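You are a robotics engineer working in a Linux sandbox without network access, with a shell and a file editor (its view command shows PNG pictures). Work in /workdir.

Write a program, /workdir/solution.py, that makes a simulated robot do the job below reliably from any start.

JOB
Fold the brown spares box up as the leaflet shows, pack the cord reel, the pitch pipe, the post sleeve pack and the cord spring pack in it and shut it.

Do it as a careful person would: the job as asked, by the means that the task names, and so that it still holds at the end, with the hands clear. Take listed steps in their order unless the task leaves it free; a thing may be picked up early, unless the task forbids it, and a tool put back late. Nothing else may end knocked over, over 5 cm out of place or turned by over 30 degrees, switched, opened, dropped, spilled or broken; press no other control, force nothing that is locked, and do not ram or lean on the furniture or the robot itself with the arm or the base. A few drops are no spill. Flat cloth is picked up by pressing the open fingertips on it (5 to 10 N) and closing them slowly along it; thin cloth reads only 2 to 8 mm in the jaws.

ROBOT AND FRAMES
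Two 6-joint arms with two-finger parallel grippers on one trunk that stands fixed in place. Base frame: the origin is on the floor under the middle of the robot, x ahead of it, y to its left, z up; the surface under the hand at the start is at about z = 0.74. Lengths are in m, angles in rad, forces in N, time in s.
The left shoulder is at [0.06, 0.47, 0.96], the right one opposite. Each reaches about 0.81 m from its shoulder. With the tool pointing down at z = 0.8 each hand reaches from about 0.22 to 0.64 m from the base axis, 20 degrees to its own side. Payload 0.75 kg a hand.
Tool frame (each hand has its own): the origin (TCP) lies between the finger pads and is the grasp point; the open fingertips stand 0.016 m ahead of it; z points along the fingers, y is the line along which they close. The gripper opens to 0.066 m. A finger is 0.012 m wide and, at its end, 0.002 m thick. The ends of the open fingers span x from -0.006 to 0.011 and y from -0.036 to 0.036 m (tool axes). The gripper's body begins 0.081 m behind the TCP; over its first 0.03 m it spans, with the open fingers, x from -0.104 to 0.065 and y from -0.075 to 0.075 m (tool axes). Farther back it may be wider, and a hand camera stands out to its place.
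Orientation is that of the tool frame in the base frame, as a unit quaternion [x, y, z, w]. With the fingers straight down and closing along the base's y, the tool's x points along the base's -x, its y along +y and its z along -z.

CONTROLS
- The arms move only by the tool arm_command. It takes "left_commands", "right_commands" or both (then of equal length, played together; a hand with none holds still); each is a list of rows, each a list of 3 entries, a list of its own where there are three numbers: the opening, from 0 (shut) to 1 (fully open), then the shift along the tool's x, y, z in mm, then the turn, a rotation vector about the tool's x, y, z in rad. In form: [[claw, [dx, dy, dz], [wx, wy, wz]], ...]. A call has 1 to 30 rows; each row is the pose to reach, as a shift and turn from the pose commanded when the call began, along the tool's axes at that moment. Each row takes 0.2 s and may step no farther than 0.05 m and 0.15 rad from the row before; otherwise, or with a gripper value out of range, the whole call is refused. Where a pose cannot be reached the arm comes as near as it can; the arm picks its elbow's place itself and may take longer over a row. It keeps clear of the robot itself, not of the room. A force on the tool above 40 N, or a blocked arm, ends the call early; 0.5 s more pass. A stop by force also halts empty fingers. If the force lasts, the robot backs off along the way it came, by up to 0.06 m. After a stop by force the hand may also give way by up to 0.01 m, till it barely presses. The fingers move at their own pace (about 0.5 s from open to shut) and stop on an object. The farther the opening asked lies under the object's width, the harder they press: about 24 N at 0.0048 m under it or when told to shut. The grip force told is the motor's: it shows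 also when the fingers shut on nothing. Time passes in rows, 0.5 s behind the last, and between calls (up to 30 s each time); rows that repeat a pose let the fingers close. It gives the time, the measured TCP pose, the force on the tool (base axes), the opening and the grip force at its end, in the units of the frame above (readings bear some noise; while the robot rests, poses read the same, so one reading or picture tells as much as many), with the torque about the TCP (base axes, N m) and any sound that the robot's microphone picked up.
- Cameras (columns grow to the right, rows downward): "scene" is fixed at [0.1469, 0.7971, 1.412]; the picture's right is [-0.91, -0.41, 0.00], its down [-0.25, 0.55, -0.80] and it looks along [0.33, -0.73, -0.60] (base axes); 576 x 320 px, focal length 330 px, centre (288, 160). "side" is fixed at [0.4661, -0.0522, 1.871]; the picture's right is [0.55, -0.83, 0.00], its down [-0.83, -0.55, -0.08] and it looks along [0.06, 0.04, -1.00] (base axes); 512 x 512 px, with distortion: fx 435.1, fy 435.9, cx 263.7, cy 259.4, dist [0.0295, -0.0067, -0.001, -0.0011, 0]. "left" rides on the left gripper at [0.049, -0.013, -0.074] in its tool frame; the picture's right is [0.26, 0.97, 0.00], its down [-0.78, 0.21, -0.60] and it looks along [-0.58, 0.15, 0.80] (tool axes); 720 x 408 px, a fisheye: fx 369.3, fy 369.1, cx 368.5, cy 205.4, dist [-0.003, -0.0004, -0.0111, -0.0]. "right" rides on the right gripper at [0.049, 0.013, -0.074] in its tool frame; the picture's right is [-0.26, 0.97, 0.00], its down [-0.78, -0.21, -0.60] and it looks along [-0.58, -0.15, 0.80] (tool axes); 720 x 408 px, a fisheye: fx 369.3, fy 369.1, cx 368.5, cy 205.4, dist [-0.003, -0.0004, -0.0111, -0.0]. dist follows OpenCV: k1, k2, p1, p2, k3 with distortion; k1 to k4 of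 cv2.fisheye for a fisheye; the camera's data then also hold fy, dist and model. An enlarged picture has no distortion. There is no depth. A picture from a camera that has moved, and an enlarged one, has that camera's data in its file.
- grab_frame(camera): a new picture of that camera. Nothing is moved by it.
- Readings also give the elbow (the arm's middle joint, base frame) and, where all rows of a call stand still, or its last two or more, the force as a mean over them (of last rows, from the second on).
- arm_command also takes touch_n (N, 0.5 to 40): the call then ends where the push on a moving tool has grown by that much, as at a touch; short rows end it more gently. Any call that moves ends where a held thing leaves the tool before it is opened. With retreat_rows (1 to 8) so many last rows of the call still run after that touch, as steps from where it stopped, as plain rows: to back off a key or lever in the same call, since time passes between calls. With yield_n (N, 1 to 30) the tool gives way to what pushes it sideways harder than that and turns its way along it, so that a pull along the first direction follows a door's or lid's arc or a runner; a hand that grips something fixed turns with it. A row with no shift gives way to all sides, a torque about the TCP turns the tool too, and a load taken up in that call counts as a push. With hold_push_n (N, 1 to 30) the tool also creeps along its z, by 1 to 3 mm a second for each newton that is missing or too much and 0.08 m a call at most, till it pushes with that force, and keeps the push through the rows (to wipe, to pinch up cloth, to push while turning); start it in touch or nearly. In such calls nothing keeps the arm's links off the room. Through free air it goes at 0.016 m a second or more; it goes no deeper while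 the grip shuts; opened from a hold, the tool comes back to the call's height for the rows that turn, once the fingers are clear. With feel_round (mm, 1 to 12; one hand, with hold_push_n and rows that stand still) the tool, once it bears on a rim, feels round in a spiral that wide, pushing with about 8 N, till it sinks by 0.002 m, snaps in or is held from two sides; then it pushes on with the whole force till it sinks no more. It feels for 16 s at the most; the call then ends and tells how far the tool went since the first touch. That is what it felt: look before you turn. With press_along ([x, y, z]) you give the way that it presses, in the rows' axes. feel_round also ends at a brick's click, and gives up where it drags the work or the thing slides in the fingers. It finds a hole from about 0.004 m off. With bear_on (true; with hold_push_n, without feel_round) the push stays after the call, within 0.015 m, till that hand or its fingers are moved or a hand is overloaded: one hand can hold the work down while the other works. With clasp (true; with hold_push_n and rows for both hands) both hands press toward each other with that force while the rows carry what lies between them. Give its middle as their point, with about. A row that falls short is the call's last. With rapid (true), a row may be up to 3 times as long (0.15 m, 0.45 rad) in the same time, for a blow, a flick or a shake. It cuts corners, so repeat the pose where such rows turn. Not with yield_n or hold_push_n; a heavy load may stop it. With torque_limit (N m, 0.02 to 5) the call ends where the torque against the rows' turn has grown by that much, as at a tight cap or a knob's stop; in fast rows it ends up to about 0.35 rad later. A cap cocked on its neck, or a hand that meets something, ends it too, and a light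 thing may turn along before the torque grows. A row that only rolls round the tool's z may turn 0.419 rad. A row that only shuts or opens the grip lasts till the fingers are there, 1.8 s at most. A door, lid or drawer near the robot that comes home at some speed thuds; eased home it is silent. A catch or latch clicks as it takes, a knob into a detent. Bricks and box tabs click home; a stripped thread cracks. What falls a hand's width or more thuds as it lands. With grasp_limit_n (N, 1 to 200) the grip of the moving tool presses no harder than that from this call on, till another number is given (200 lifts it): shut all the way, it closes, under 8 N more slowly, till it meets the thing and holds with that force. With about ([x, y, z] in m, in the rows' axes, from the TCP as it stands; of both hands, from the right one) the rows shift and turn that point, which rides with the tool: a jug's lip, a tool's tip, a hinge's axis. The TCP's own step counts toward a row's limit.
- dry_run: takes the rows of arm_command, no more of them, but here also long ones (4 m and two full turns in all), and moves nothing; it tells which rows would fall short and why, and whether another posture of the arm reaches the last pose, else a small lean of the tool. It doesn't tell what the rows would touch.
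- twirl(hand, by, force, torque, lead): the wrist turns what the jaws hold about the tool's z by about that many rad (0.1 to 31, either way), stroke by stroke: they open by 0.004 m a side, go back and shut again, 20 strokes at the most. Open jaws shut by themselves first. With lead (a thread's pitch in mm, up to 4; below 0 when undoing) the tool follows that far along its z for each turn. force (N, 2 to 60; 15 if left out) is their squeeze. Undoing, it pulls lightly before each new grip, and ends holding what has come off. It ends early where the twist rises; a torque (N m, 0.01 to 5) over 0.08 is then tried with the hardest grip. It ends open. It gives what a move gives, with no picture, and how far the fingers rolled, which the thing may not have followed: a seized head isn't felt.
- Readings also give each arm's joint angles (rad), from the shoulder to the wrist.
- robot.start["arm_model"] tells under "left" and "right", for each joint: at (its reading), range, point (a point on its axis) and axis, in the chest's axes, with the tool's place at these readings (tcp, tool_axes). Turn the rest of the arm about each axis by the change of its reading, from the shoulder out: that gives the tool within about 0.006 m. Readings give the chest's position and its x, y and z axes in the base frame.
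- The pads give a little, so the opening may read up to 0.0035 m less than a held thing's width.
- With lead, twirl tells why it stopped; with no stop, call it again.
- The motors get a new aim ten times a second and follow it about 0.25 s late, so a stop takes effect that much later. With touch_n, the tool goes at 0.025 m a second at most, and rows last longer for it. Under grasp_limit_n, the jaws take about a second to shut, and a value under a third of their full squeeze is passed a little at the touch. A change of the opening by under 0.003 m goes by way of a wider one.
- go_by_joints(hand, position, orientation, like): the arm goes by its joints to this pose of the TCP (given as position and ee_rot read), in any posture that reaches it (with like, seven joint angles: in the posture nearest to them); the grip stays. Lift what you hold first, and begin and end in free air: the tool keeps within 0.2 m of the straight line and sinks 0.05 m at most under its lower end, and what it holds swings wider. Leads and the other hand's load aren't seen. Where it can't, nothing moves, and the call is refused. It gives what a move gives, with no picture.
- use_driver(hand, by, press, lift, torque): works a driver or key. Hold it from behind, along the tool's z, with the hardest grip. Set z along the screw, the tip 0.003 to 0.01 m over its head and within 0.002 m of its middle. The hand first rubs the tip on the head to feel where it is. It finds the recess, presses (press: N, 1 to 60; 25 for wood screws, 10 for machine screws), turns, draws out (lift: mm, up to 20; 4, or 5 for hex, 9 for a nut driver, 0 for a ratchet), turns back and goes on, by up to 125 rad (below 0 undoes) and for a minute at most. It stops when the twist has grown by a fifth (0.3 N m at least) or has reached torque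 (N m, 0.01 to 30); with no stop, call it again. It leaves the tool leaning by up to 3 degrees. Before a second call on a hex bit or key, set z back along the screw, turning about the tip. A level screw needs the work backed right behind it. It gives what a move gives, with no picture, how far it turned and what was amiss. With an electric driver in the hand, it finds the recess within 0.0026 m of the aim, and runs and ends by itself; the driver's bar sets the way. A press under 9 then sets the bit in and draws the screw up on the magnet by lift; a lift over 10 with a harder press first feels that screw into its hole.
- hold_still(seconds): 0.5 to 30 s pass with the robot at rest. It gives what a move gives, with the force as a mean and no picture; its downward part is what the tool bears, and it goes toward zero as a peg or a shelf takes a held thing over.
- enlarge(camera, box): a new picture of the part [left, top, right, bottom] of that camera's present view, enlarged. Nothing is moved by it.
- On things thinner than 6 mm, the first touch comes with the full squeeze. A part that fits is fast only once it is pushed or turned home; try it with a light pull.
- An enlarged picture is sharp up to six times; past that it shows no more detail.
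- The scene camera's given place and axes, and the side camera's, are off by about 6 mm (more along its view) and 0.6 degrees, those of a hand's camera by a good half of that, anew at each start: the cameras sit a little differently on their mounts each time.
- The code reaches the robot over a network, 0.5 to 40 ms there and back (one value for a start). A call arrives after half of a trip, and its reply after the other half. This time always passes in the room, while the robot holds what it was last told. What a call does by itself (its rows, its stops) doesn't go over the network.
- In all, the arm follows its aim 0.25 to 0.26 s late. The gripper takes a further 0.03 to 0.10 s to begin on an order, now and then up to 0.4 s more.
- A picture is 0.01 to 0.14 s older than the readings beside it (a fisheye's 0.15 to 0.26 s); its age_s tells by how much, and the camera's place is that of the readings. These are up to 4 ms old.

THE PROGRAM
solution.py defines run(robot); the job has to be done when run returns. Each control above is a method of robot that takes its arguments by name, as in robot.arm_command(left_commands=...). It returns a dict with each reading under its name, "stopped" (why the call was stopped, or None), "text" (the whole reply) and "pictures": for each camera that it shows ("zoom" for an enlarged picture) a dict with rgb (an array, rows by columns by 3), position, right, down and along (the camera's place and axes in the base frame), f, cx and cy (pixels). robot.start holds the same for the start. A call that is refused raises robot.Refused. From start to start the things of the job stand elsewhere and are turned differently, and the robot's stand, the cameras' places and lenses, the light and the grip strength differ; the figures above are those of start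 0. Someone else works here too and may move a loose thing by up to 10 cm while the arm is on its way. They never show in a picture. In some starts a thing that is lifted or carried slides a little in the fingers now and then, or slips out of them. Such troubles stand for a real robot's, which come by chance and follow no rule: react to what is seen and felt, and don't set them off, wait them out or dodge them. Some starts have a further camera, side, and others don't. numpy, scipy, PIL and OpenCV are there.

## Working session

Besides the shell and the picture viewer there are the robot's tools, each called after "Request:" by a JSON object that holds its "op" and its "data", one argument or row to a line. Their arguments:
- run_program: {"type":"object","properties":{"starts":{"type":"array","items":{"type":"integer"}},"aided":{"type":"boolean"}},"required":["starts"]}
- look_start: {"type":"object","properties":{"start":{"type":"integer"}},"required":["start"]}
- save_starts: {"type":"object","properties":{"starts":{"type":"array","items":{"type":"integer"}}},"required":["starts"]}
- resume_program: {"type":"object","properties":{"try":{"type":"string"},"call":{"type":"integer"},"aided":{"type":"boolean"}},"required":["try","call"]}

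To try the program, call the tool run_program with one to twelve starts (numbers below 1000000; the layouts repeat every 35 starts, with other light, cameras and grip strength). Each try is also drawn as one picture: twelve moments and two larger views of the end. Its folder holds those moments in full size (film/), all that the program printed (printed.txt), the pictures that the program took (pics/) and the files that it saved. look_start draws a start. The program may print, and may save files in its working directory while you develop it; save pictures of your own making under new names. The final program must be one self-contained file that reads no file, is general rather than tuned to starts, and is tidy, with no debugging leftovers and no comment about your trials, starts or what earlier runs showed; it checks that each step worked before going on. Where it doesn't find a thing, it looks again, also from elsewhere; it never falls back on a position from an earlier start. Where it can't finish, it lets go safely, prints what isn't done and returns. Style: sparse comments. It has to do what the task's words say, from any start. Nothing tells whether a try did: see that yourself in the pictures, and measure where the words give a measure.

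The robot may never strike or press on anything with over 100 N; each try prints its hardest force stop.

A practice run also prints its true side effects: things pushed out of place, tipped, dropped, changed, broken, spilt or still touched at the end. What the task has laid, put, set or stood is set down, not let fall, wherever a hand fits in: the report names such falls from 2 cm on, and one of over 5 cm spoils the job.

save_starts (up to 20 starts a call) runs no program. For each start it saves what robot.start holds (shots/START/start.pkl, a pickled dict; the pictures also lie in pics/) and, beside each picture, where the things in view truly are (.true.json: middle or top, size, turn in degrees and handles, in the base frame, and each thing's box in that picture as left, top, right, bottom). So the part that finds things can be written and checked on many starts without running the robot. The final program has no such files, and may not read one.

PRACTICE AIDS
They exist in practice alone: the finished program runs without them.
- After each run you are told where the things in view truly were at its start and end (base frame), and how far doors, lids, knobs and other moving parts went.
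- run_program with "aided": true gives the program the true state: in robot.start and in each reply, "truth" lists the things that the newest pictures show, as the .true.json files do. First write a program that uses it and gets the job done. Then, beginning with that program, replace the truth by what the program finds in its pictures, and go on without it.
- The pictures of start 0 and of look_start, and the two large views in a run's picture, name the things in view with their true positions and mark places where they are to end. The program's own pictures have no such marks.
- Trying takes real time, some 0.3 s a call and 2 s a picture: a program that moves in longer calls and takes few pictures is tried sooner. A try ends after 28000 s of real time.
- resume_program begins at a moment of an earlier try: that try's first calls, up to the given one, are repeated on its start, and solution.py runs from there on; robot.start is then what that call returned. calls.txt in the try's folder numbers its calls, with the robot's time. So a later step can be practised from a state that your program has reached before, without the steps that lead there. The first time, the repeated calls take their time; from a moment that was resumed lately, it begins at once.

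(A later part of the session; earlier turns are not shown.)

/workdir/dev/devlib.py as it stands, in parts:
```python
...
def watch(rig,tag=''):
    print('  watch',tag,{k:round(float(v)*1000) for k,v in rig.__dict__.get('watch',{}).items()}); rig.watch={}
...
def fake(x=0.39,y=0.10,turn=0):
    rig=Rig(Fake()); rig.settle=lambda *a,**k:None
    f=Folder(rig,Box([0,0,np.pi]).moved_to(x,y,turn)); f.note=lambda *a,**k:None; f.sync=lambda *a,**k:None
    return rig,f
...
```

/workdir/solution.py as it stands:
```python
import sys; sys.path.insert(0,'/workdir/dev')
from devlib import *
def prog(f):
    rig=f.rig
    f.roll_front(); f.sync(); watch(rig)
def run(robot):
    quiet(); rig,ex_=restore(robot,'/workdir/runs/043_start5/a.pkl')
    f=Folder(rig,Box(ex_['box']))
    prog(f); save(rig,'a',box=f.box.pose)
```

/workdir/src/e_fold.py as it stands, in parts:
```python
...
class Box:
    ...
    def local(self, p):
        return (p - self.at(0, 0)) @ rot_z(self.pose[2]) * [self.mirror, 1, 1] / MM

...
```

```bash
cd /workdir; cat src/e_fold.py; cat dev/devlib.py; cat /tmp/k.py; cat log.sh
```

```text
# ---------------------------------------------------------------- folding

class Box:
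    """Box axes, in mm: x away from the robot, y towards the lid, z up from the table."""

    def __init__(self, pose):
        self.pose = A(pose, float)
        self.mirror = 1 if np.cos(pose[2]) > 0 else -1

    def along(self, x, y, z=0.0):
        return rot_z(self.pose[2]) @ [self.mirror * x, y, z]

    def at(self, x, y, z=0.0):
        return A([*self.pose[:2], TABLE]) + self.along(x, y, z) * MM

    def local(self, p):
        return (p - self.at(0, 0)) @ rot_z(self.pose[2]) * [self.mirror, 1, 1] / MM

    def leaning(self, heading, lean, roll=0.0):
        way = self.along(np.cos(rad(heading)), np.sin(rad(heading)))
        return leaning(np.degrees(np.arctan2(way[1], way[0])), lean, roll * self.mirror)

    def moved_to(self, x, y, turn):
        """Its pose at x, with y counted towards the front wall and the far side turned that way by turn."""
        return Box([x, -self.mirror * y, (0 if self.mirror > 0 else np.pi) - self.mirror * rad(turn)])


def tip_extent(R, way):
    return 0.006 * abs(way @ R[:, 0]) + 0.002 * abs(way @ R[:, 1])


def standing(p, R):
    """Where the tip is when its lowest corner is at p."""
    return p + Z * tip_extent(R, Z)


def reaching(arm, points, least=0):
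    """The most upright hand that reaches all the points."""
    way = np.mean(points, 0) - arm.shoulder
    for lean in range(least, 50, 5):
        R = leaning(np.degrees(np.arctan2(way[1], way[0])), lean)
        joints = [arm.solve(p + Z * up, R) for p in points for up in (0, 0.1)]
        if all(q is not None and q[2] > 0.7 for q in joints):
            return R
    raise Failed(f'the {arm.name} hand does not reach {points[0].round(3)}')


class Hook:
    """A hand whose fingers close across a crease. Places are those of the outer finger's pad, from the crease."""

    def __init__(self, arm, crease, out, slant, lean, length):
        self.arm, self.crease, self.out, self.slant = arm, crease, out, slant
        self.roll = {}
        for self.sign in (1, -1):
            self.lean(lean)
            q = arm.solve(self.at(length, 0).p, self.R)
            self.roll[self.sign] = 9 if q is None else abs(q[5])
        self.sign = min(self.roll, key=self.roll.get)
        self.lean(lean)

    def lean(self, degrees):
        self.R = frame(-Z - self.out * np.tan(rad(degrees)) + self.slant, self.out * self.sign)

    def at(self, outward, up, opening=66, force=None):
        pad = standing(self.crease + (self.out * outward + Z * up) * MM, self.R)
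        return Goal(pad - self.R[:, 1] * self.sign * opening * MM / 2, self.R, opening / 66, force)

    def measured(self):
        p, R = self.arm.pose
        pad = p + R[:, 1] * self.sign * self.arm.width / 2 - Z * tip_extent(R, Z) - self.crease
        return pad @ self.out / MM, pad[2] / MM


class Folder:
    def __init__(self, rig, box):
        self.rig, self.box = rig, box
        self.front, self.back = (rig.right, rig.left) if box.mirror > 0 else (rig.left, rig.right)

    def press(self, spots, force):
        """Sets shut fingertips on the card."""
        self.rig.move({a: [Goal(standing(p, a.aim[1])), Goal(force=-Z * force)] for a, p in spots.items()},
                      speed=0.05, wait=1)

    def drag(self, to, spots):
        box, rig = self.box, self.rig
        hands = dict(zip((self.front, self.back), spots))
        turns = {a: reaching(a, [box.at(*s, 3), to.at(*s, 3)], 10) for a, s in hands.items()}
        rig.travel({a: Goal(box.at(*s, 20), turns[a], 0) for a, s in hands.items()})
        self.press({a: box.at(*s, 3) for a, s in hands.items()}, 5)
        change = to.pose - box.pose
        change[2] = wrap(change[2])
        steps = [Box(box.pose + change * s) for s in np.linspace(0, 1, 5)[1:]]
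        rig.move({a: [Goal(standing(b.at(*s, 3), turns[a])) for b in steps] for a, s in hands.items()}, speed=0.06)
        rig.rise(*hands)
        self.box = to

    def hold(self, arm, spot, heading, lean):
        """The goal above the spot where a hand will hold the card down."""
        self.holder, self.spot = arm, self.box.at(*spot, 3)
        return {arm: Goal(self.spot + Z * 0.015, self.box.leaning(heading, lean), 0)}

    def bear(self, force=10, against=0):
        return [Goal(standing(self.spot, self.holder.aim[1]), force=against - Z * force)]

    def start_side(self, side):
        """Pinches a back ear across its width, one finger in the slit, and turns the side up enough to leave a gap."""
        box, rig, arm = self.box, self.rig, self.back
        hook = Hook(arm, box.at(side * 96.5, 109), box.along(side, 0), box.along(0, -0.45 - 0.25 * side), 6.5, 50)
        rig.travel({arm: hook.at(55, 12, 52), **self.hold(self.front, (side * 55, -45), 90, 35)})
        rig.settle(*rig.arms)
        rig.move({arm: [hook.at(55, 0, 45.8, -Z)], self.holder: self.bear(0) + self.bear(9)}, speed=0.03, wait=1, grasp_limit_n=30)
        self.note('down', arm, None)
        rig.move({arm: [hook.at(48, 0, 45.8, -Z - hook.out * 5)]}, speed=0.03, wait=1)
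        self.note('edge', arm, None)
        hook.lean(-1)
        rig.move({arm: [hook.at(48.5, 0, 45.8, -Z * 3 - hook.out * 2)]}, speed=0.03, wait=1)
        self.note('level', arm, None)
        hook.lean(0)
        held = hook.at(48.8, 0, 45.6)
        rig.go(arm, held.p, held.R, 39 / 66, -Z * 2, wait=3)
        self.note('shut', arm, None)

        def rolled(degrees, opening):
            at, turn = box.at(side * 96.5, 0, 1.5), rot(cross(hook.out, Z) * rad(degrees))
            return Goal(at + turn @ (held.p - at), turn @ held.R, opening / 66, 0 * Z)

        rig.move({arm: [rolled(5, 39)]}, speed=0.02)
        rig.move({arm: [rolled(17, 39), rolled(29, 39)]}, speed=0.05, wait=5)
        self.note('rolled', arm)
        rig.move({arm: [rolled(20, 39), rolled(11, 39)]}, speed=0.06)
        rig.move({arm: [rolled(11, 48.5)]}, wait=2, grasp_limit_n=200)
        rig.go(arm, arm.aim[0] + Z * 0.015, speed=0.05)
        rig.rise(*rig.arms)

    def fold_over(self, arm, hinge, out, length, slant, holding, top=175, seconds=0, force=4):
        """Hooks a panel that stands a little off the table and lays it over, while the other hand holds the card down."""
        box, rig = self.box, self.rig
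        hook = Hook(arm, box.at(*hinge), box.along(*out), box.along(*slant), 10, length)
        rig.travel({arm: hook.at(length + 7, 20), **holding})
        rig.settle(*rig.arms)

        def behind(angle, r, force):
            c, s = np.cos(rad(angle)), np.sin(rad(angle))
            return hook.at(r * c + 1.5 * s, r * s + 1.5 - 1.5 * c, force=force * (Z * c - hook.out * s))

        push = -hook.out * 5
        path = [hook.at(length + 7, 1.5), hook.at(length - 1, 1.5, force=push)]
        rig.move({arm: path, self.holder: self.bear(0) + self.bear(13, -push / 2)}, speed=0.04)
        path = [hook.at(length * np.cos(rad(a)) - 1, length * np.sin(rad(a)) - low, force=push + Z) for a, low in ((20, 7), (35, 8), (50, 10))]
        rig.move({arm: path}, speed=0.04)
        self.note('50', arm)
        path = [behind(angle, length - 12, 4) for angle in range(70, top, 15)] + [behind(top, length - 12, force)]
        rig.move({arm: path, self.holder: self.bear(13, -push / 2) * 4 + self.bear(10)}, speed=0.06, wait=int(seconds * 5))
        self.note('top', arm)
        rig.move({arm: [behind(angle, length - 10, 0) for angle in (140, 120, 100, 75)]}, speed=0.1)
        rig.rise(*rig.arms)

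    def fold_ear(self, side, end, holding, gap=24, seconds=5):
        """Turns an ear round its corner and pinches it towards its wall."""
        box, rig = self.box, self.rig
        arm = self.back if end > 0 else self.front
        hook = Hook(arm, box.at(side * 96.5, end * 83.3), box.along(side, 0), box.along(0, -end * (0.65 + 0.15 * end)), 0, 0)

        def goals(*places):
            path = [hook.at(outer, 8, opening) for outer, _, opening in places]
            return [Goal(g.p + box.along(0, end * place[1]) * MM, g.R, g.grip) for g, place in zip(path, places)]

        rig.travel({arm: goals((44, 36, 66))[0], **holding})
        rig.move({self.holder: self.bear(0) + self.bear(7)}, speed=0.05)
        rig.move({arm: goals((0, 42, 66), (-25, 36, 66), (-40, 18, 66), (-42, -7, 66))}, speed=0.06, wait=2)
        self.note('105', arm)
        rig.move({arm: goals((-40, 62, 66), (8, 62, 50))}, speed=0.1)
        self.note('back', arm)
        rig.move({arm: goals((8, 0, 48), (6, -15, 40), (4, -28, 32), (2, -36, gap))}, speed=0.06, wait=int(seconds * 5) + 1)
        self.note('pinch', arm)
        rig.move({arm: goals((5, -25, 36), (8, 0, 48), (8, 30, 48))}, speed=0.1)
        rig.rise(arm)

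    def roll_front(self, x=-55):
        """Lifts the tray by a side to get under the front panel, then raises it and rolls the inner wall over the ears."""
        box, rig, arm = self.box, self.rig, self.front
        hook = Hook(arm, box.at(x, -86.6), box.along(0, -1), 0 * Z, 45, 107)
        wall = Hook(self.back, box.at(-96.5, 30), box.along(-1, 0), box.along(0, -0.3), 0, 0)

        def way(degrees):
            return A([np.cos(rad(degrees)), np.sin(rad(degrees))])

        def inner(wall, roll, s):
            return A([0, 1.5]) + 50.9 * way(wall) + 6.8 * way(wall + roll / 2) + s * way(wall + roll) + 1.5 * way(wall + roll - 90)

        def behind(wall, roll, opening):
            tip = inner(wall, roll, 49) - 19 * way(max(wall + roll, 66))
            hook.lean(45)
            return hook.at(*(tip - opening * way(135)), opening)

        def astride(wall, roll, t):
            outer = A([0, 1.5]) + t * way(wall) + 1.5 * way(wall - 90)
            across = inner(wall, roll, 30) - outer
            hook.lean(np.degrees(np.arctan2(across[1], -across[0])))
            return hook.at(*outer, np.linalg.norm(across))

        rig.travel({arm: hook.at(122, 12, 0), self.back: wall.at(15, 28, 30)})
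        rig.settle(*rig.arms)
        rig.move({self.back: [wall.at(1.5, 28, 0)]}, wait=3)
        rig.move({self.back: [wall.at(1.5, 62, 0)]}, speed=0.05, wait=1)
        self.note('lifted', self.back, pic=True)
        rig.move({arm: [hook.at(116, 4, 0), hook.at(100, 4, 0)]}, speed=0.05)
        self.note('under', arm, pic=True)
        rig.move({arm: [behind(15, 4, 0), behind(22, 8, 0)], self.back: [wall.at(1.5, 40, 0), wall.at(1.5, 28, 0, -Z * 4)]}, speed=0.04)
        self.note('22', arm)
        for g, tag in ((lambda: [behind(34, 14, 0), behind(45, 20, 0)], 45), (lambda: [behind(55, 32, 10), behind(64, 48, 30)], 64),
                       (lambda: [astride(75, 70, 40)], 70), (lambda: [astride(82, 95, 31)], 95), (lambda: [astride(86, 120, 26)], 120),
                       (lambda: [astride(88, 145, 23)], 145), (lambda: [astride(90, 165, 21)], 165)):
            rig.move({arm: g()}, speed=0.05)
            self.note(tag, arm, pic=tag in (70, 120, 165))
        hook.lean(0)
        rig.move({arm: [hook.at(1.5, 18, 12), Goal(grip=3 / 66)]}, speed=0.05, wait=4)
        self.note('squeezed', arm, pic=True)
        rig.move({arm: [hook.at(10, 18, 28)], self.back: [wall.at(8, 28, 16, 0 * Z)]}, wait=2)
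        rig.rise(*rig.arms)
import glob,sys,pickle,time,os
exec(''.join(open(f).read() for f in sorted(glob.glob('/workdir/src/*.py'))))
np.set_printoptions(precision=4,suppress=True,linewidth=170)
class Spy:
    """wraps the robot: counts calls, keeps the truth"""
    def __init__(s,robot,n=0): s.r=robot; s.start=robot.start; s.Refused=robot.Refused; s.n=n; s.truth={}; s.fresh=set(); s.note(robot.start)
    def note(s,r):
        if r.get('truth'): s.fresh=set()
        for t in r.get('truth') or []:
            k=t['name'].replace('brown spares box ',''); s.truth[k]=t; s.fresh.add(k)
        for l in r.get('text','').split('\n'):
            if not(l.startswith(('left','right','clock','chest','taken','stops so far')) and 'short' not in l or 'times; it has' in l): print('   >>',s.n,l[:250])
        if 'clock' in r: s.clock=r['clock']
    def __getattr__(s,name):
        def f(**k):
            s.n+=1; r=getattr(s.r,name)(**k); s.note(r); return r
        return f
SHORT={'right side':'RS','left side':'LS','right front ear':'RFE','left front ear':'LFE','right back ear':'RBE','left back ear':'LBE','front wall':'FW','wall top':'WT','inner wall':'IW','back wall':'BW','lid':'LID','lid flap':'FL','right lid wing':'RW','left lid wing':'LW'}
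def true_pose(rig):
    T=rig.robot.truth; t=T['brown spares box']; yaw=rad(t['yaw'])
    ks=[k for k in('lid flap','lid','back wall','front wall') if k in rig.robot.fresh and abs(T[k]['pivot'][2]-0.7415)<0.002]
    if ks:
        k=ks[0]; d=(A(T[k]['pivot'])-t['centre'])*(-1 if k=='front wall' else 1); y2=np.arctan2(d[1],d[0])-np.pi/2
        if abs(wrap(y2-yaw))<rad(0.8): yaw+=np.clip(wrap(y2-yaw),-rad(0.5),rad(0.5))
    return A([*t['centre'][:2],yaw])
def state(rig,tag='',cam='scene'):
    if cam: rig.call('grab_frame',camera=cam)
    T=rig.robot.truth
    if not T: return
    t=T['brown spares box']
    print(f'[{rig.robot.n}] {tag} |',' '.join(f"{s}={T[k]['now']:.1f}" for k,s in SHORT.items() if k in rig.robot.fresh and (abs(T[k]["now"])>=0.5 or k.endswith("side"))),'| box',t['centre'],t['yaw'],t['tilt'])
def show(rig,a,tag='',box=None):
    p,R=a.pose; e=p-a.aim[0]; o=p*1000; F=a.felt
    if box is not None: B=rot_z(box[2]); o=(p-[box[0],box[1],TABLE])@B*1000; e=e@B; F=F@B
    print(f'  {tag} {a.name} p',o.round(1),'err',(e*1000).round(1),'deg',np.degrees(log_rot(R@a.aim[1].T)).round(1),'F',F.round(0),'w %.1f'%(a.width*1000))
def save(rig,name,**extra):
    r=rig.robot; rig.robot=None; rp=getattr(rig,'reply',None); rig.reply=None
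    pickle.dump((rig,r.n,r.truth,extra),open(name+'.pkl','wb')); rig.robot=r; rig.reply=rp; print('saved',name,'at call',r.n)
def restore(robot,path):
    rig,n,truth,extra=pickle.load(open(path,'rb')); rig.robot=Spy(robot,n); rig.robot.truth={**truth,**rig.robot.truth}; return rig,extra
def quiet(): sys.stdout=open('log.txt','w',buffering=1)
def zoom(rig,p,size=0.3,cam='side'):
    d=rig.cams[cam]; v=View(d,None,cam); uv=v.project(A(p)); r=size/2*d['f']/np.linalg.norm(A(p)-v.p)
    h,w=d['rgb'].shape[:2]
    return rig.look(cam,[int(max(0,uv[0]-r)),int(max(0,uv[1]-r)),int(min(w,uv[0]+r)),int(min(h,uv[1]+r))])
def quick_cal(rig,pose):
    views=[]
    for dx,dy,z,head,lean,roll in((0.33,0.16,0.95,0,0,0),(0.30,0.17,0.88,-40,25,20),(0.42,0.20,0.92,-90,5,0),(0.45,0.2,0.86,-100,30,-25),(0.40,0.17,0.93,-30,10,100),(0.36,0.15,0.84,-30,0,-20)):
        rig.move({a:[Goal(A([dx,dy*a.side+pose[1]*0.3,z]),leaning(head*a.side,lean,roll*a.side),1)] for a in rig.arms},wait=2)
        views+=[rig.look(a.name) for a in rig.arms]
    views+=[rig.look(c) for c in rig.cams]
    t=time.time(); out=calibrate(rig,views,pose); print('cal',out,pose,time.time()-t)
    for a in rig.arms: print((a.errors*1000).round(1))
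    return out[0]
def begin(robot):
    quiet(); rig=Rig(Spy(robot)); rig.cams={c:p for c,p in robot.start['pictures'].items() if c in('scene','side')}
    return rig
def _note(self,tag,arm,cam='side',pic=False):
    box=self.box; p=box.local(arm.pose[0]); e=p-box.local(arm.aim[0])
    print(f'  {tag}: p',p.round(1),'err',e.round(1),'F',(box.local(box.at(0,0)+arm.felt*MM)).round(0),'w %.1f'%(arm.width*1000),end=' ')
    if pic: zoom(self.rig,arm.pose[0],0.3,'scene')
    state(self.rig,'',cam)
Folder.note=_note
def _sync(self,cam='side'):
    state(self.rig,'sync',cam); self.box=Box(true_pose(self.rig))
Folder.sync=_sync

def _grid(x,y,z,step=14):
    ax=[np.linspace(a,b,max(2,int(np.ceil((b-a)/step))+1)) for a,b in(x,y,z)]
    P=np.stack(np.meshgrid(*ax,indexing='ij'),-1); m=np.ones(P.shape[:3],bool); m[1:-1,1:-1,1:-1]=False
    return P[m]*MM
BODY=np.vstack([_grid((-25,22),(-75,75),(-130,-97)),_grid((-107,-55),(-22,22),(-145,-105)),_grid((-55,-25),(-15,15),(-150,-120)),_grid((27,62),(-30,30),(-125,-88)),_grid((-28,25),(-30,30),(-235,-130),20)])
def hand_cloud(arm,q,grip):
    p,R=arm.tip(q); o=grip*33; F=[]
    for d in(0,12,25,40,55,75,97):
        w=6+min(d,60)*0.3; t=2+min(d,75)*0.38
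        for s in(-1,1):
            for x in(-w,0,w):
                F+=[(x,s*(o+d*0.08),-d),(x,s*(o+t),-d)]
    P=np.vstack([A(F)*MM,BODY])@R.T+p
    pts=arm.chain(q)[2]; e,w=pts[2],pts[3]; ax=unit(w-e); u=unit(cross(ax,Z)); v=cross(ax,u)
    fore=A([e+(w-e)*s+0.035*(u*np.cos(a)+v*np.sin(a)) for s in np.linspace(0,1.08,12) for a in np.arange(6)*np.pi/3])
    return np.vstack([P,fore])
from scipy.spatial import cKDTree
_play=Rig.play
def _watched(self,rows,**k):
    w=self.__dict__.setdefault('watch',{})
    for i in range(len(next(iter(rows.values())))):
        C={a:hand_cloud(a,rows[a][i][4],rows[a][i][2]) if a in rows else hand_cloud(a,a.aim_q,a.grip) for a in self.arms}
        d=cKDTree(C[self.left]).query(C[self.right],distance_upper_bound=0.1)[0].min()
        P=np.vstack(list(C.values()))
        plat=np.hypot(np.maximum(P[:,0]-0.18,0),np.maximum(P[:,2]-0.833,0)).min()
        foot=(P[:,0]-(P[:,2]-TABLE)*0.45)[np.abs(P[:,1])<0.4].max(initial=0)
        low=min(c[84:,2].min() for c in C.values())-TABLE
        for key,val in(('hands',d),('plat',plat),('-foot',-foot),('body z',low),('elbow',min(rows[a][i][4][2] for a in rows)/1e3*100),('q4',min(rows[a][i][4][4] for a in rows)/10)):
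            w[key]=min(w.get(key,9),val)
    return _play(self,rows,**k)
if 'WATCH' not in os.environ or os.environ['WATCH']=='1': Rig.play=_watched
def watch(rig,tag=''):
    print('  watch',tag,{k:round(float(v)*1000) for k,v in rig.__dict__.get('watch',{}).items()}); rig.watch={}
class Fake:
    Refused=RuntimeError
    def __init__(s):
        s.arms={n:Arm(n) for n in('left','right')}; s.cmd={}; s.g={}; s.truth={}; s.n=0; s.t=0
        for n,a in s.arms.items():
            R=leaning(-30*a.side,0); s.cmd[n]=(A([0.33,0.25*a.side,0.9]),R); s.g[n]=1
        s.start=s.reply()
    def reply(s):
        r={'stopped':None,'text':''}
        for n,a in s.arms.items():
            p,R=s.cmd[n]; q=a.solve(p+R@TIP,R)
            if q is None: q=s.__dict__[n]
            s.__dict__[n]=q; j=np.insert(q*a.signs,2,0)
            r.update({n+'_position':p,n+'_ee_rot':Rotation.from_matrix(R).as_quat(),n+'_joint angles':j,n+'_grip_width':s.g[n]*0.066,n+'_contact_force':[0,0,0]})
        return r
    def arm_command(s,**k):
        s.n+=1
        for n in s.arms:
            if n+'_commands' in k:
                rows=k[n+'_commands']; g,d,w=rows[-1]; p,R=s.cmd[n]; s.cmd[n]=(p+R@A(d)*MM,R@rot(w)); s.g[n]=g
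        s.t+=0.5+0.2*len(rows)
        return s.reply()
    def hold_still(s,seconds): s.t+=seconds; return s.reply()
def fake(x=0.39,y=0.10,turn=0):
    rig=Rig(Fake()); rig.settle=lambda *a,**k:None
    f=Folder(rig,Box([0,0,np.pi]).moved_to(x,y,turn)); f.note=lambda *a,**k:None; f.sync=lambda *a,**k:None
    return rig,f
def closeup(rig,cam,p,px=60):
    v=rig.look(cam) if cam not in rig.__dict__.setdefault('_v',{}) else rig._v[cam]
    rig._v[cam]=v; arm=v.arm
    v.motors,v.load=arm.motors.copy(),arm.load(arm.motors); v.place(None)
    u,w=v.project(A(p)); return rig.look(cam,[int(max(0,u-px)),int(max(0,w-px*0.6)),int(min(720,u+px)),int(min(408,w+px*0.6))])
import sys; sys.path.insert(0,'/workdir/dev'); sys.path.insert(0,'/workdir')
import solution; from solution import *
solution.state=solution.show=solution.closeup=lambda *a:None; Hook.measured=lambda s:(200,50)
rig,f=fake(*eval(sys.argv[1]) if len(sys.argv)>1 else (0.409,0.082)); prog(f)
d=/workdir/runs/$(ls -t /workdir/runs | head -1); echo $d; cat $d/log.txt | cut -c1-${1:-220}
```

```bash
cd /workdir; cat src/c_view.py; ls v | tail -20; ls runs | tail -5; ls runs/043_start5 runs/043_start5/film
```

```text
# ---------------------------------------------------------------- cameras

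class View:
    def __init__(self, picture, arm, name):
        self.name, self.arm, self.data = name, arm, picture
        self.rgb = picture['rgb']
        u, _, vt = np.linalg.svd(np.column_stack([picture['right'], picture['down'], picture['along']]))
        self.told = A(picture['position'], float), u @ vt
        self.mount_error = np.zeros(6)
        if arm is not None:
            self.motors, self.load = arm.motors.copy(), arm.load(arm.motors)
            p, R = arm.chain(self.motors)[:2]
            self.mount = R.T @ (self.told[0] - p), R.T @ self.told[1]
        self.place(None)
        image = cv2.GaussianBlur(self.rgb.astype(np.float32), (0, 0), 0.6)
        self.red, self.bright = image[..., 0], image.max(2)
        self.warm = np.log((image[..., 0] + 3) / (image[..., 1] + 3))

    def pose_with(self, errors):
        if self.arm is None:
            errors = self.mount_error if errors is None else errors
            return self.told[0] + errors[:3], rot(errors[3:]) @ self.told[1]
        errors = self.arm.errors if errors is None else errors
        p, R = self.arm.chain(self.motors + self.arm.offset(self.motors, errors, self.load))[:2]
        return p + R @ (self.mount[0] + errors[10:13]), R @ rot(errors[13:16]) @ self.mount[1]

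    def place(self, errors):
        self.p, self.R = self.pose_with(errors)

    def project(self, points, pose=None):
        p, R = (self.p, self.R) if pose is None else pose
        v = (points - p) @ R
        x, y, z = v[..., 0], v[..., 1], v[..., 2]
        d, model = self.data, self.data.get('model')
        if model == 'fisheye':
            r = np.hypot(x, y) + 1e-12
            t = np.minimum(np.arctan2(r, z), 1.35)
            k = d['dist']
            scale = t * (1 + t ** 2 * (k[0] + t ** 2 * (k[1] + t ** 2 * (k[2] + t ** 2 * k[3])))) / r
            x, y = x * scale, y * scale
        else:
            z = np.maximum(z, 1e-3)
            x, y = np.clip(x / z, -3, 3), np.clip(y / z, -3, 3)
            if model == 'radial':
                k1, k2, p1, p2, k3 = d['dist']
                r2 = np.minimum(x * x + y * y, 2.5)
                scale = 1 + r2 * (k1 + r2 * (k2 + r2 * k3))
                x, y = (x * scale + 2 * p1 * x * y + p2 * (r2 + 2 * x * x),
                        y * scale + p1 * (r2 + 2 * y * y) + 2 * p2 * x * y)
        return np.stack([d['f'] * x + d['cx'], d.get('fy', d['f']) * y + d['cy']], -1)

    @staticmethod
    def sample(image, uv):
        return map_coordinates(image, [uv[..., 1], uv[..., 0]], order=1, cval=np.nan)


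HALF_OUTLINE = [(0, -193.3), (35.8, -193.3), (37.9, -196.1), (68.8, -196.1), (70.8, -193.3), (90.7, -193.3),
                (93.6, -137.8), (97.8, -137.8), (99.7, -142.3), (135.4, -142.3), (145.3, -122.3), (145.3, -83.4),
                (147.3, -83.4), (147.3, 83.4), (145.3, 83.4), (145.3, 121.5), (135.4, 141.2), (99.7, 141.2),
                (96.2, 137.8), (92, 138.5), (92.3, 144), (100.1, 145.2), (109, 151.2), (117.2, 160.5),
                (126.1, 173.9), (134.5, 190.6), (134.5, 276.5), (92, 293.3), (92, 300.3), (86.6, 300.3),
                (75, 342.5), (0, 342.5)]
OUTLINE = A(HALF_OUTLINE + [(-x, y) for x, y in HALF_OUTLINE[::-1]]) * MM


def outline_samples(step=0.006):
    points, normals = [], []
    for a, b in zip(OUTLINE[:-1], OUTLINE[1:]):
        length = np.linalg.norm(b - a)
        n = int(length / step + 0.5) if length > 0.009 else 0
        for k in range(n):
            points.append([*(a + (b - a) * (k + 0.5) / n), CARD])
            normals.append([(b - a)[1] / length, -(b - a)[0] / length, 0])
    return A(points), A(normals)


def placed(pose, points):
    """Box axes to base frame; pose is x, y and yaw."""
    return np.asarray(points) @ rot_z(pose[2]).T + [pose[0], pose[1], TABLE]


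def find_outline(view, points, normals, reach):
    """Searches across the expected outline for the step from card to table."""
    uv = view.project(points)
    along = view.project(points + np.cross(Z, normals) * MM) - uv
    n = along[:, ::-1] * [1, -1] / (np.linalg.norm(along, axis=1)[:, None] + 1e-9)
    n *= np.sign(np.sum(n * (view.project(points + normals * MM) - uv), 1))[:, None]
    s = np.arange(-reach - 8, reach + 8.1, 0.5)
    line = uv[:, None] + n[:, None] * s[None, :, None]
    warm, bright, red = (view.sample(image, line) for image in (view.warm, view.bright, view.red))
    k = np.arange(16, len(s) - 16)
    likely = (warm[:, k - 6] > 0.05) & (warm[:, k + 14] < warm[:, k - 6] - 0.25) & (warm[:, k + 14] < -0.05)
    likely &= (bright[:, k - 6] > 60) & (bright[:, k + 14] > 0.3 * bright[:, k - 6])
    score = np.nan_to_num(red[:, k - 2] - red[:, k + 2])
    best = (score * likely).argmax(1)
    i = np.flatnonzero(((score * likely).max(1) > 12) & (best > 0) & (best < len(k) - 1))
    a, b, c = (score[i, best[i] + d] for d in (-1, 0, 1))
    shift = s[k][best[i]] + np.clip(0.25 * (a - c) / (a - 2 * b + c - 1e-9), -0.5, 0.5)
    return i, uv[i] + n[i] * shift[:, None], n[i]


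def gauss_newton(residuals, x, spread, scale, rounds=4):
    """Robust fit; spread is the standard deviation of a zero-mean prior on x."""
    for _ in range(rounds):
        r = residuals(x)
        J = np.column_stack([(residuals(x + d) - r) / 1e-5 for d in np.eye(len(x)) * 1e-5])
        w = 1 / (1 + (r / scale) ** 2) / scale ** 2
        H = J.T @ (J * w[:, None]) + np.diag(1 / spread ** 2)
        x = x - np.linalg.solve(H, J.T @ (w * r) + x / spread ** 2)
    return x, H


ARM_SPREAD = A([0.015] * 3 + [0.03] * 3 + [0.002, 0.003, 0.005, 0.005] + [0.003] * 3 + [0.007] * 3)
MOUNT_SPREAD = A([0.008] * 3 + [0.01] * 3)


def calibrate(rig, views, pose):
    """Fits the blank's place and the errors of joints and cameras to the outline in all views."""
    points, normals = outline_samples()
    names = sorted({v.name for v in views})
    by_hand = {v.name: v.arm is not None for v in views}
    spread = np.concatenate([[0.05, 0.05, 0.2]] + [ARM_SPREAD if by_hand[n] else MOUNT_SPREAD for n in names])
    ends = np.cumsum([3] + [16 if by_hand[n] else 6 for n in names])
    part = {n: slice(a, b) for n, a, b in zip(names, ends, ends[1:])}
    x = np.zeros(len(spread))
    for reach in (40, 30, 20, 12, 6, 4):
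        at = pose + x[:3]
        found = []
        for v in views:
            v.place(x[part[v.name]])
            found.append(find_outline(v, placed(at, points), normals @ rot_z(at[2]).T,
                                      reach if v.arm else max(4, reach // 3)))

        def residuals(x):
            world = placed(pose + x[:3], points)
            return np.concatenate([np.sum((v.project(world[i], v.pose_with(x[part[v.name]])) - uv) * n, 1)
                                   for v, (i, uv, n) in zip(views, found)])
        x = gauss_newton(residuals, x, spread, max(1.0, reach / 5), 2)[0]
    for arm in rig.arms:
        if arm.name in part:
            arm.errors = x[part[arm.name]].copy()
            arm.aim_q = arm.aim_q + arm.offset(arm.aim_q)
            arm.aim = arm.tip(arm.aim_q)
    rig.mount_errors = {n: x[part[n]] for n in names if not by_hand[n]}
    for v in views:
        v.place(x[part[v.name]])
    return pose + x[:3], np.median(np.abs(residuals(x))), [len(f[0]) for f in found]


cal.pkl
m.png
m2.png
o.png
p.png
039_start5
040_start5
041_start5
042_start5
043_start5
runs/043_start5:
a.pkl
calls.txt
film
film.png
log.txt
pics
printed.txt
solution.py

runs/043_start5/film:
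00_169s.png
01_169s.png
02_179s.png
03_179s.png
04_189s.png
05_189s.png
06_199s.png
07_199s.png
08_210s.png
09_210s.png
10_219s.png
11_219s.png
```

View /workdir/start0/pics/000_scene.png

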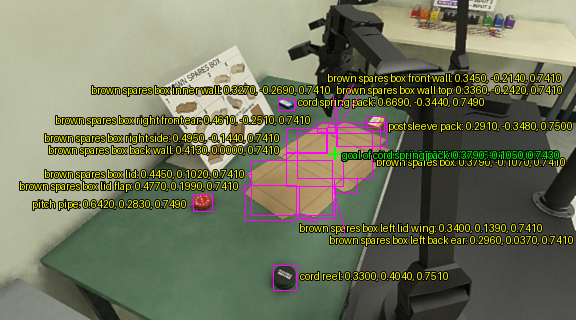

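View /workdir/runs/043_start5/film.png

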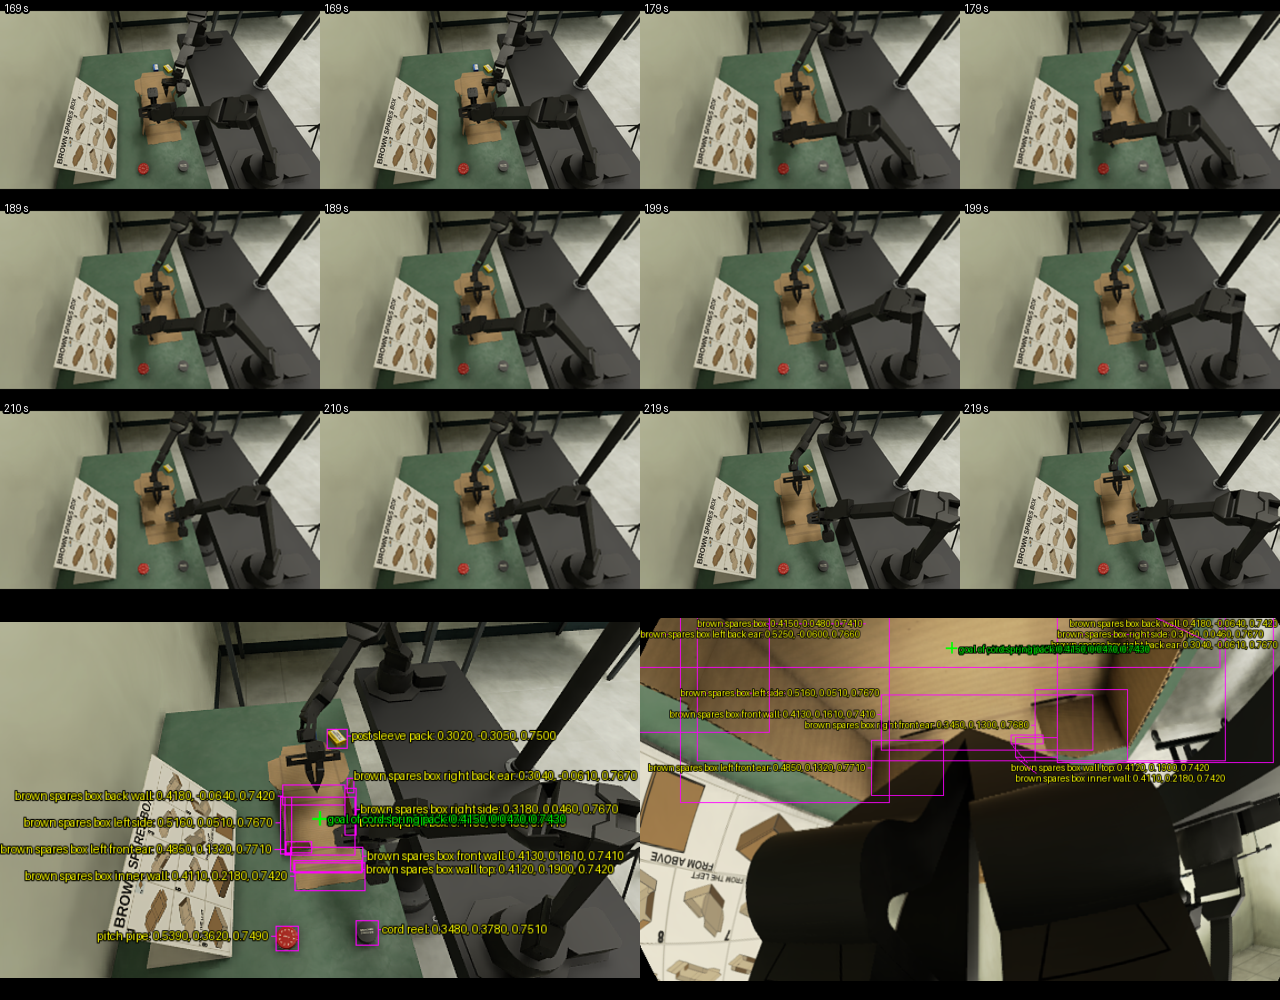

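```bash
cd /workdir; cat > /tmp/k2.py <<'E'
import sys; sys.path.insert(0,'/workdir/dev'); sys.path.insert(0,'/workdir')
import solution; from solution import *
rig,f=fake(*eval(sys.argv[1]) if len(sys.argv)>1 else (0.415,0.047))
def note(tag,arm,*a,**k):
    watch(rig,str(tag)); print('      ',f.box.local(arm.aim[0]).round(0),'z',(f.box.local(f.box.at(0,0)+arm.aim[1][:,2]*MM)).round(2),'x',(f.box.local(f.box.at(0,0)+arm.aim[1][:,0]*MM)).round(2), 'q',arm.aim_q.round(2))
f.note=note
prog(f)
E
python3 /tmp/k2.py
```

```text
  watch lifted {'hands': 9000, 'plat': 66, '-foot': -435, 'body z': 29, 'elbow': 135, 'q4': 76}
       [-98.  30.  64.] z [-0.   -0.29 -0.96] x [ 0.    0.96 -0.29] q [ 1.03  0.68  1.39  0.2   0.83 -0.66]
  watch under {'hands': 9000, 'plat': 84, '-foot': -438, 'body z': 21, 'elbow': 222, 'q4': 75}
       [ -55. -187.    5.] z [ 0.    0.71 -0.71] x [-1.  0.  0.] q [-0.27  0.57  2.22 -1.48  0.75  1.07]
  watch 22 {'hands': 9000, 'plat': 66, '-foot': -437, 'body z': 24, 'elbow': 139, 'q4': 75}
       [ -55. -175.   31.] z [ 0.    0.71 -0.71] x [-1.  0.  0.] q [-0.3   0.49  2.23 -1.43  0.75  0.96]
  watch 45 {'hands': 9000, 'plat': 66, '-foot': -423, 'body z': 54, 'elbow': 219, 'q4': 73}
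       [ -55. -141.   71.] z [ 0.    0.71 -0.71] x [-1.  0.  0.] q [-0.4   0.38  2.19 -1.35  0.73  0.73]
  watch 64 {'hands': 82, 'plat': 66, '-foot': -408, 'body z': 89, 'elbow': 214, 'q4': 69}
       [ -55. -110.   73.] z [ 0.    0.71 -0.71] x [-1.  0.  0.] q [-0.49  0.4   2.14 -1.37  0.69  0.67]
  watch 70 {'hands': 72, 'plat': 66, '-foot': -422, 'body z': 53, 'elbow': 213, 'q4': 73}
       [-55. -86.  59.] z [ 0.    0.82 -0.57] x [-1.  0.  0.] q [-0.48  0.53  2.13 -1.68  0.82  0.98]
  watch 95 {'hands': 41, 'plat': 66, '-foot': -420, 'body z': 58, 'elbow': 204, 'q4': 59}
       [-55. -76.  47.] z [ 0.    0.65 -0.76] x [-1.  0.  0.] q [-0.6   0.49  2.04 -1.32  0.59  0.54]
  watch 120 {'hands': 9, 'plat': 66, '-foot': -415, 'body z': 78, 'elbow': 192, 'q4': 53}
       [-55. -73.  37.] z [ 0.    0.46 -0.89] x [-1.  0.  0.] q [-0.69  0.5   1.92 -0.77  0.53 -0.06]
  watch 145 {'hands': 1, 'plat': 66, '-foot': -412, 'body z': 94, 'elbow': 181, 'q4': 55}
       [-55. -76.  29.] z [ 0.    0.26 -0.96] x [-1.  0.  0.] q [-0.76  0.54  1.81 -0.33  0.63 -0.52]
  watch 165 {'hands': 3, 'plat': 66, '-foot': -411, 'body z': 96, 'elbow': 172, 'q4': 69}
       [-55. -79.  24.] z [ 0.    0.12 -0.99] x [-1.  0.  0.] q [-0.81  0.58  1.72 -0.13  0.75 -0.72]
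  watch squeezed {'hands': 3, 'plat': 66, '-foot': -412, 'body z': 96, 'elbow': 163, 'q4': 81}
       [-55. -82.  18.] z [-0.  0. -1.] x [-1.  0.  0.] q [-0.84  0.63  1.63 -0.    0.87 -0.84]
  watch  {'hands': 4, 'plat': 68, '-foot': -412, 'body z': 96, 'elbow': 135, 'q4': 76}
```

```bash
cd /workdir; sed -i 's/box.along(-1, 0), box.along(0, -0.3), 0, 0)/box.along(-1, 0), box.along(0, -0.8), 0, 0)/; s/wall = Hook(self.back, box.at(-96.5, 30)/wall = Hook(self.back, box.at(-96.5, 35)/' src/e_fold.py; python3 /tmp/k2.py | grep watch
```

```text
  watch lifted {'hands': 9000, 'plat': 62, '-foot': -435, 'body z': 29, 'elbow': 174, 'q4': 41}
  watch under {'hands': 9000, 'plat': 70, '-foot': -438, 'body z': 21, 'elbow': 222, 'q4': 75}
  watch 22 {'hands': 9000, 'plat': 62, '-foot': -437, 'body z': 24, 'elbow': 176, 'q4': 41}
  watch 45 {'hands': 9000, 'plat': 62, '-foot': -423, 'body z': 47, 'elbow': 219, 'q4': 73}
  watch 64 {'hands': 9000, 'plat': 62, '-foot': -408, 'body z': 47, 'elbow': 214, 'q4': 69}
  watch 70 {'hands': 9000, 'plat': 62, '-foot': -422, 'body z': 47, 'elbow': 213, 'q4': 73}
  watch 95 {'hands': 99, 'plat': 62, '-foot': -420, 'body z': 47, 'elbow': 204, 'q4': 59}
  watch 120 {'hands': 93, 'plat': 62, '-foot': -415, 'body z': 47, 'elbow': 192, 'q4': 53}
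  watch 145 {'hands': 71, 'plat': 62, '-foot': -412, 'body z': 47, 'elbow': 181, 'q4': 55}
  watch 165 {'hands': 60, 'plat': 62, '-foot': -411, 'body z': 47, 'elbow': 172, 'q4': 69}
  watch squeezed {'hands': 49, 'plat': 62, '-foot': -412, 'body z': 47, 'elbow': 163, 'q4': 81}
  watch  {'hands': 49, 'plat': 64, '-foot': -412, 'body z': 47, 'elbow': 159, 'q4': 42}
```

Request:
{"op": "resume_program", "data": {
  "try": "043_start5",
  "call": 173,
  "aided": true
}}

```text
start 5: the program ran to its end; ended at 249 s after 38 calls; force stops 0; side effects: spares box front is still touched; spares box inner is still touched; picture: runs/044_start5/film.png
truly, at the start (base frame, m): brown spares box middle [0.419, 0.119, 0.741], turned -172.0 degrees; cord reel middle [0.348, 0.378, 0.751], turned 176.0 degrees; brown spares box inside top [0.419, 0.117, 0.743], turned -172.0 degrees; pitch pipe middle [0.539, 0.362, 0.749], turned -23.0 degrees; post sleeve pack middle [0.317, -0.304, 0.75], turned -81.0 degrees; cord spring pack middle [0.388, -0.306, 0.749], turned -107.0 degrees; brown spares box right lid wing middle [0.34, -0.117, 0.741], turned to 0.0 degrees (shut 90.0, open 0.0); brown spares box right back ear middle [0.314, -0.009, 0.741], turned to 0.0 degrees (shut 90.0, open 0.0); brown spares box lid middle [0.45, -0.098, 0.741], turned to 0.0 degrees (shut 90.0, open 0.0); brown spares box back wall middle [0.435, 0.008, 0.741], turned to -0.0 degrees (shut 90.0, open 0.0); brown spares box front wall middle [0.403, 0.23, 0.741], turned to -0.0 degrees (shut 90.0, open 0.0); brown spares box wall top middle [0.398, 0.259, 0.741], turned to -0.0 degrees (shut 90.0, open 0.0); brown spares box right front ear middle [0.282, 0.213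, 0.741], turned to -0.0 degrees (shut 90.0, open 0.0); brown spares box inner wall middle [0.394, 0.287, 0.741], turned to -0.0 degrees (shut 90.0, open 0.0); brown spares box lid flap middle [0.465, -0.199, 0.741], turned to 0.0 degrees (shut 90.0, open 0.0); brown spares box right side middle [0.298, 0.102, 0.741], turned to 0.0 degrees (shut 90.0, open 0.0)
truly, at the end (base frame, m): brown spares box middle [0.412, 0.063, 0.8], turned -180.0 degrees; cord reel middle [0.353, 0.36, 0.751], turned 177.0 degrees; brown spares box inside top [0.412, 0.061, 0.801], turned -180.0 degrees; pitch pipe middle [0.539, 0.362, 0.749], turned -23.0 degrees; post sleeve pack middle [0.302, -0.305, 0.75], turned -68.0 degrees; cord spring pack middle [0.391, -0.332, 0.749], turned -92.0 degrees; brown spares box right front ear middle [0.344, 0.139, 0.841], turned to 89.5 degrees (shut 90.0, open 0.0); brown spares box inner wall middle [0.411, 0.125, 0.847], turned to 96.1 degrees (shut 90.0, open 0.0); brown spares box front wall middle [0.411, 0.143, 0.842], turned to 87.5 degrees (shut 90.0, open 0.0); brown spares box wall top middle [0.411, 0.136, 0.869], turned to 54.4 degrees (shut 90.0, open 0.0); brown spares box right side middle [0.315, 0.057, 0.825], turned to 90.2 degrees (shut 90.0, open 0.0); brown spares box right back ear middle [0.3, -0.047, 0.803], turned to -34.7 degrees (shut 90.0, open 0.0); brown spares box left front ear middle [0.479, 0.14, 0.842], turned to 89.4 degrees (shut 90.0, open 0.0); brown spares box back wall middle [0.412, -0.047, 0.778], turned to 1.3 degrees (shut 90.0, open 0.0); brown spares box left side middle [0.509, 0.058, 0.825], turned to 88.3 degrees (shut 90.0, open 0.0); brown spares box right lid wing middle [0.301, -0.157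, 0.76], turned to 0.3 degrees (shut 90.0, open 0.0)
truly, parts that move: brown spares box right lid wing turns from 90 (shut) to 0 (open) degrees: 0 at the start, 0 to 0.3 on the way, 0.3 at the end; brown spares box right back ear turns from 90 (shut) to 0 (open) degrees: 0 at the start, -34.8 to 0 on the way, -34.7 at the end; brown spares box lid turns from 90 (shut) to 0 (open) degrees: 0 at the start, -0.1 to 0.1 on the way, -0.1 at the end; brown spares box back wall turns from 90 (shut) to 0 (open) degrees: -0 at the start, -0.1 to 1.3 on the way, 1.3 at the end; brown spares box front wall turns from 90 (shut) to 0 (open) degrees: -0 at the start, -0 to 91.3 on the way, 87.5 at the end; brown spares box wall top turns from 90 (shut) to 0 (open) degrees: -0 at the start, -0 to 70.2 on the way, 54.4 at the end; brown spares box right front ear turns from 90 (shut) to 0 (open) degrees: -0 at the start, -34.8 to 152.6 on the way, 89.5 at the end; brown spares box inner wall turns from 90 (shut) to 0 (open) degrees: -0 at the start, -0 to 109.8 on the way, 96.1 at the end
```

```bash
cd /workdir; ./log.sh
```

```text
/workdir/runs/044_start5
  lifted: p [-98.2  35.4  63.2] err [-0.2  0.4 -2.5] F [ 4. -5. -6.] w 2.0 [183]  | RS=82.1 RFE=89.0 LFE=92.2 RBE=-34.7 | box [0.415, 0.048, 0.76] -179.0 8
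  under: p [ -45.6 -190.3   11.4] err [ 9.4 -3.7  6. ] F [ -7. -12.  26.] w 0.0 [186]  | RS=82.1 RFE=89.0 LFE=92.2 RBE=-34.7 | box [0.414, 0.045, 0.759] -179.0 8
  22: p [ -46.7 -181.1   28.7] err [ 8.3 -5.8 -2.1] F [ 6. -9. -4.] w 0.0 [188]  | RS=91.5 RFE=89.0 LFE=92.2 RBE=-34.7 FW=9.3 WT=12.4 IW=11.7 | box [0.416, 0.045, 0.741] -179.0 0
  45: p [ -52.1 -145.    67.8] err [ 2.9 -4.1 -3.1] F [-1. -4. -5.] w 0.0 [190]  | RS=91.2 RFE=89.0 LFE=92.2 RBE=-34.7 FW=36.0 WT=22.5 IW=9.2 | box [0.416, 0.046, 0.741] -179.0 0
  64: p [ -53.  -112.3   70.9] err [ 2.  -2.4 -2.4] F [-5. -7.  5.] w 29.5 [192]  | RS=90.6 RFE=89.0 LFE=92.2 RBE=-34.7 FW=71.6 WT=17.9 IW=6.0 | box [0.417, 0.046, 0.741] -179.0 0
  70: p [-53.5 -88.1  58.5] err [ 1.5 -2.  -0.8] F [-7. -5.  7.] w 44.0 [195]  | RS=90.6 LS=80.7 RFE=90.1 LFE=92.3 RBE=-34.7 FW=90.5 WT=20.0 IW=6.3 | box [0.417, 0.046, 0.741] -179.0 0
  95: p [-52.5 -78.1  49.5] err [ 2.5 -2.2  2.1] F [-4. -8.  2.] w 43.5 [197]  | RS=90.2 LS=82.4 RFE=111.5 LFE=99.0 RBE=-34.7 FW=91.3 WT=55.7 IW=13.2 | box [0.417, 0.046, 0.741] -179.0 0
  120: p [-49.3 -72.   43.2] err [5.7 1.4 6.5] F [-6. -7. 14.] w 37.9 [200]  | RS=90.3 LS=84.1 RFE=104.8 LFE=96.8 RBE=-34.7 FW=91.0 WT=52.4 IW=52.0 | box [0.417, 0.046, 0.741] -179.0 0
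   >> 201 stopped in row 3 (left hand): the held thing left the tool; the commanded pose is now the measured one
  145: p [-49.4 -74.2  35. ] err [0. 0. 0.] F [4. 4. 2.] w 28.1 [202]  | RS=90.6 LS=87.0 RFE=89.5 LFE=89.6 RBE=-34.7 FW=88.6 WT=60.5 IW=73.6 | box [0.417, 0.046, 0.741] -179.0 0
   >> 203 stopped in row 4 (left hand): the held thing left the tool; the commanded pose is now the measured one
  165: p [-48.6 -77.   31.7] err [0. 0. 0.] F [5. 3. 3.] w 21.6 [205]  | RS=90.3 LS=87.2 RFE=89.5 LFE=89.4 RBE=-34.7 FW=88.1 WT=59.3 IW=92.3 | box [0.418, 0.045, 0.741] -179.0 0
  squeezed: p [-50.4 -81.9  22.8] err [4.6 0.2 4.8] F [-1. -5. 10.] w 8.5 [208]  | RS=90.2 LS=88.3 RFE=89.6 LFE=89.6 RBE=-34.7 FW=90.0 WT=70.2 IW=109.8 | box [0.417, 0.046, 0.742] -179.0 0
[211] sync | RS=90.2 LS=88.3 RFE=89.5 LFE=89.4 RBE=-34.7 FW=87.5 WT=54.4 IW=96.1 BW=1.3 | box [0.412, 0.063, 0.8] -180.0 12
  watch  {'hands': 49, 'plat': 65, '-foot': -461, 'body z': 21, 'elbow': 140, 'q4': 43}
saved a at call 211
```

```bash
cd /workdir; ls runs/044_start5/pics | grep -v json; cat montage.py; python3 montage.py v/m.png 3 0.6 $(ls runs/044_start5/pics/*zoom*.png)
```

```text
220_zoom.png
221_side.png
223_zoom.png
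224_side.png
227_side.png
229_side.png
231_side.png
233_zoom.png
234_side.png
236_side.png
238_zoom.png
239_side.png
241_side.png
243_zoom.png
244_side.png
246_zoom.png
247_side.png
251_side.png
import sys,cv2,numpy as np
def mont(ims,cols,scale=1.0,labels=None):
    ims=[cv2.resize(i,None,fx=scale,fy=scale,interpolation=cv2.INTER_AREA if scale<1 else cv2.INTER_CUBIC) for i in ims]
    h=max(i.shape[0] for i in ims); w=max(i.shape[1] for i in ims)
    rows=(len(ims)+cols-1)//cols
    out=np.zeros((rows*h,cols*w,3),np.uint8)
    for k,i in enumerate(ims):
        r,c=divmod(k,cols); out[r*h:r*h+i.shape[0],c*w:c*w+i.shape[1]]=i
        if labels: cv2.putText(out,str(labels[k]),(c*w+3,r*h+14),0,0.5,(0,255,255),1)
    return out
if __name__=='__main__':
    out,cols,scale=sys.argv[1],int(sys.argv[2]),float(sys.argv[3]); fs=sys.argv[4:]
    cv2.imwrite(out,mont([cv2.imread(f) for f in fs],cols,scale,[f[-28:] for f in fs]))
```

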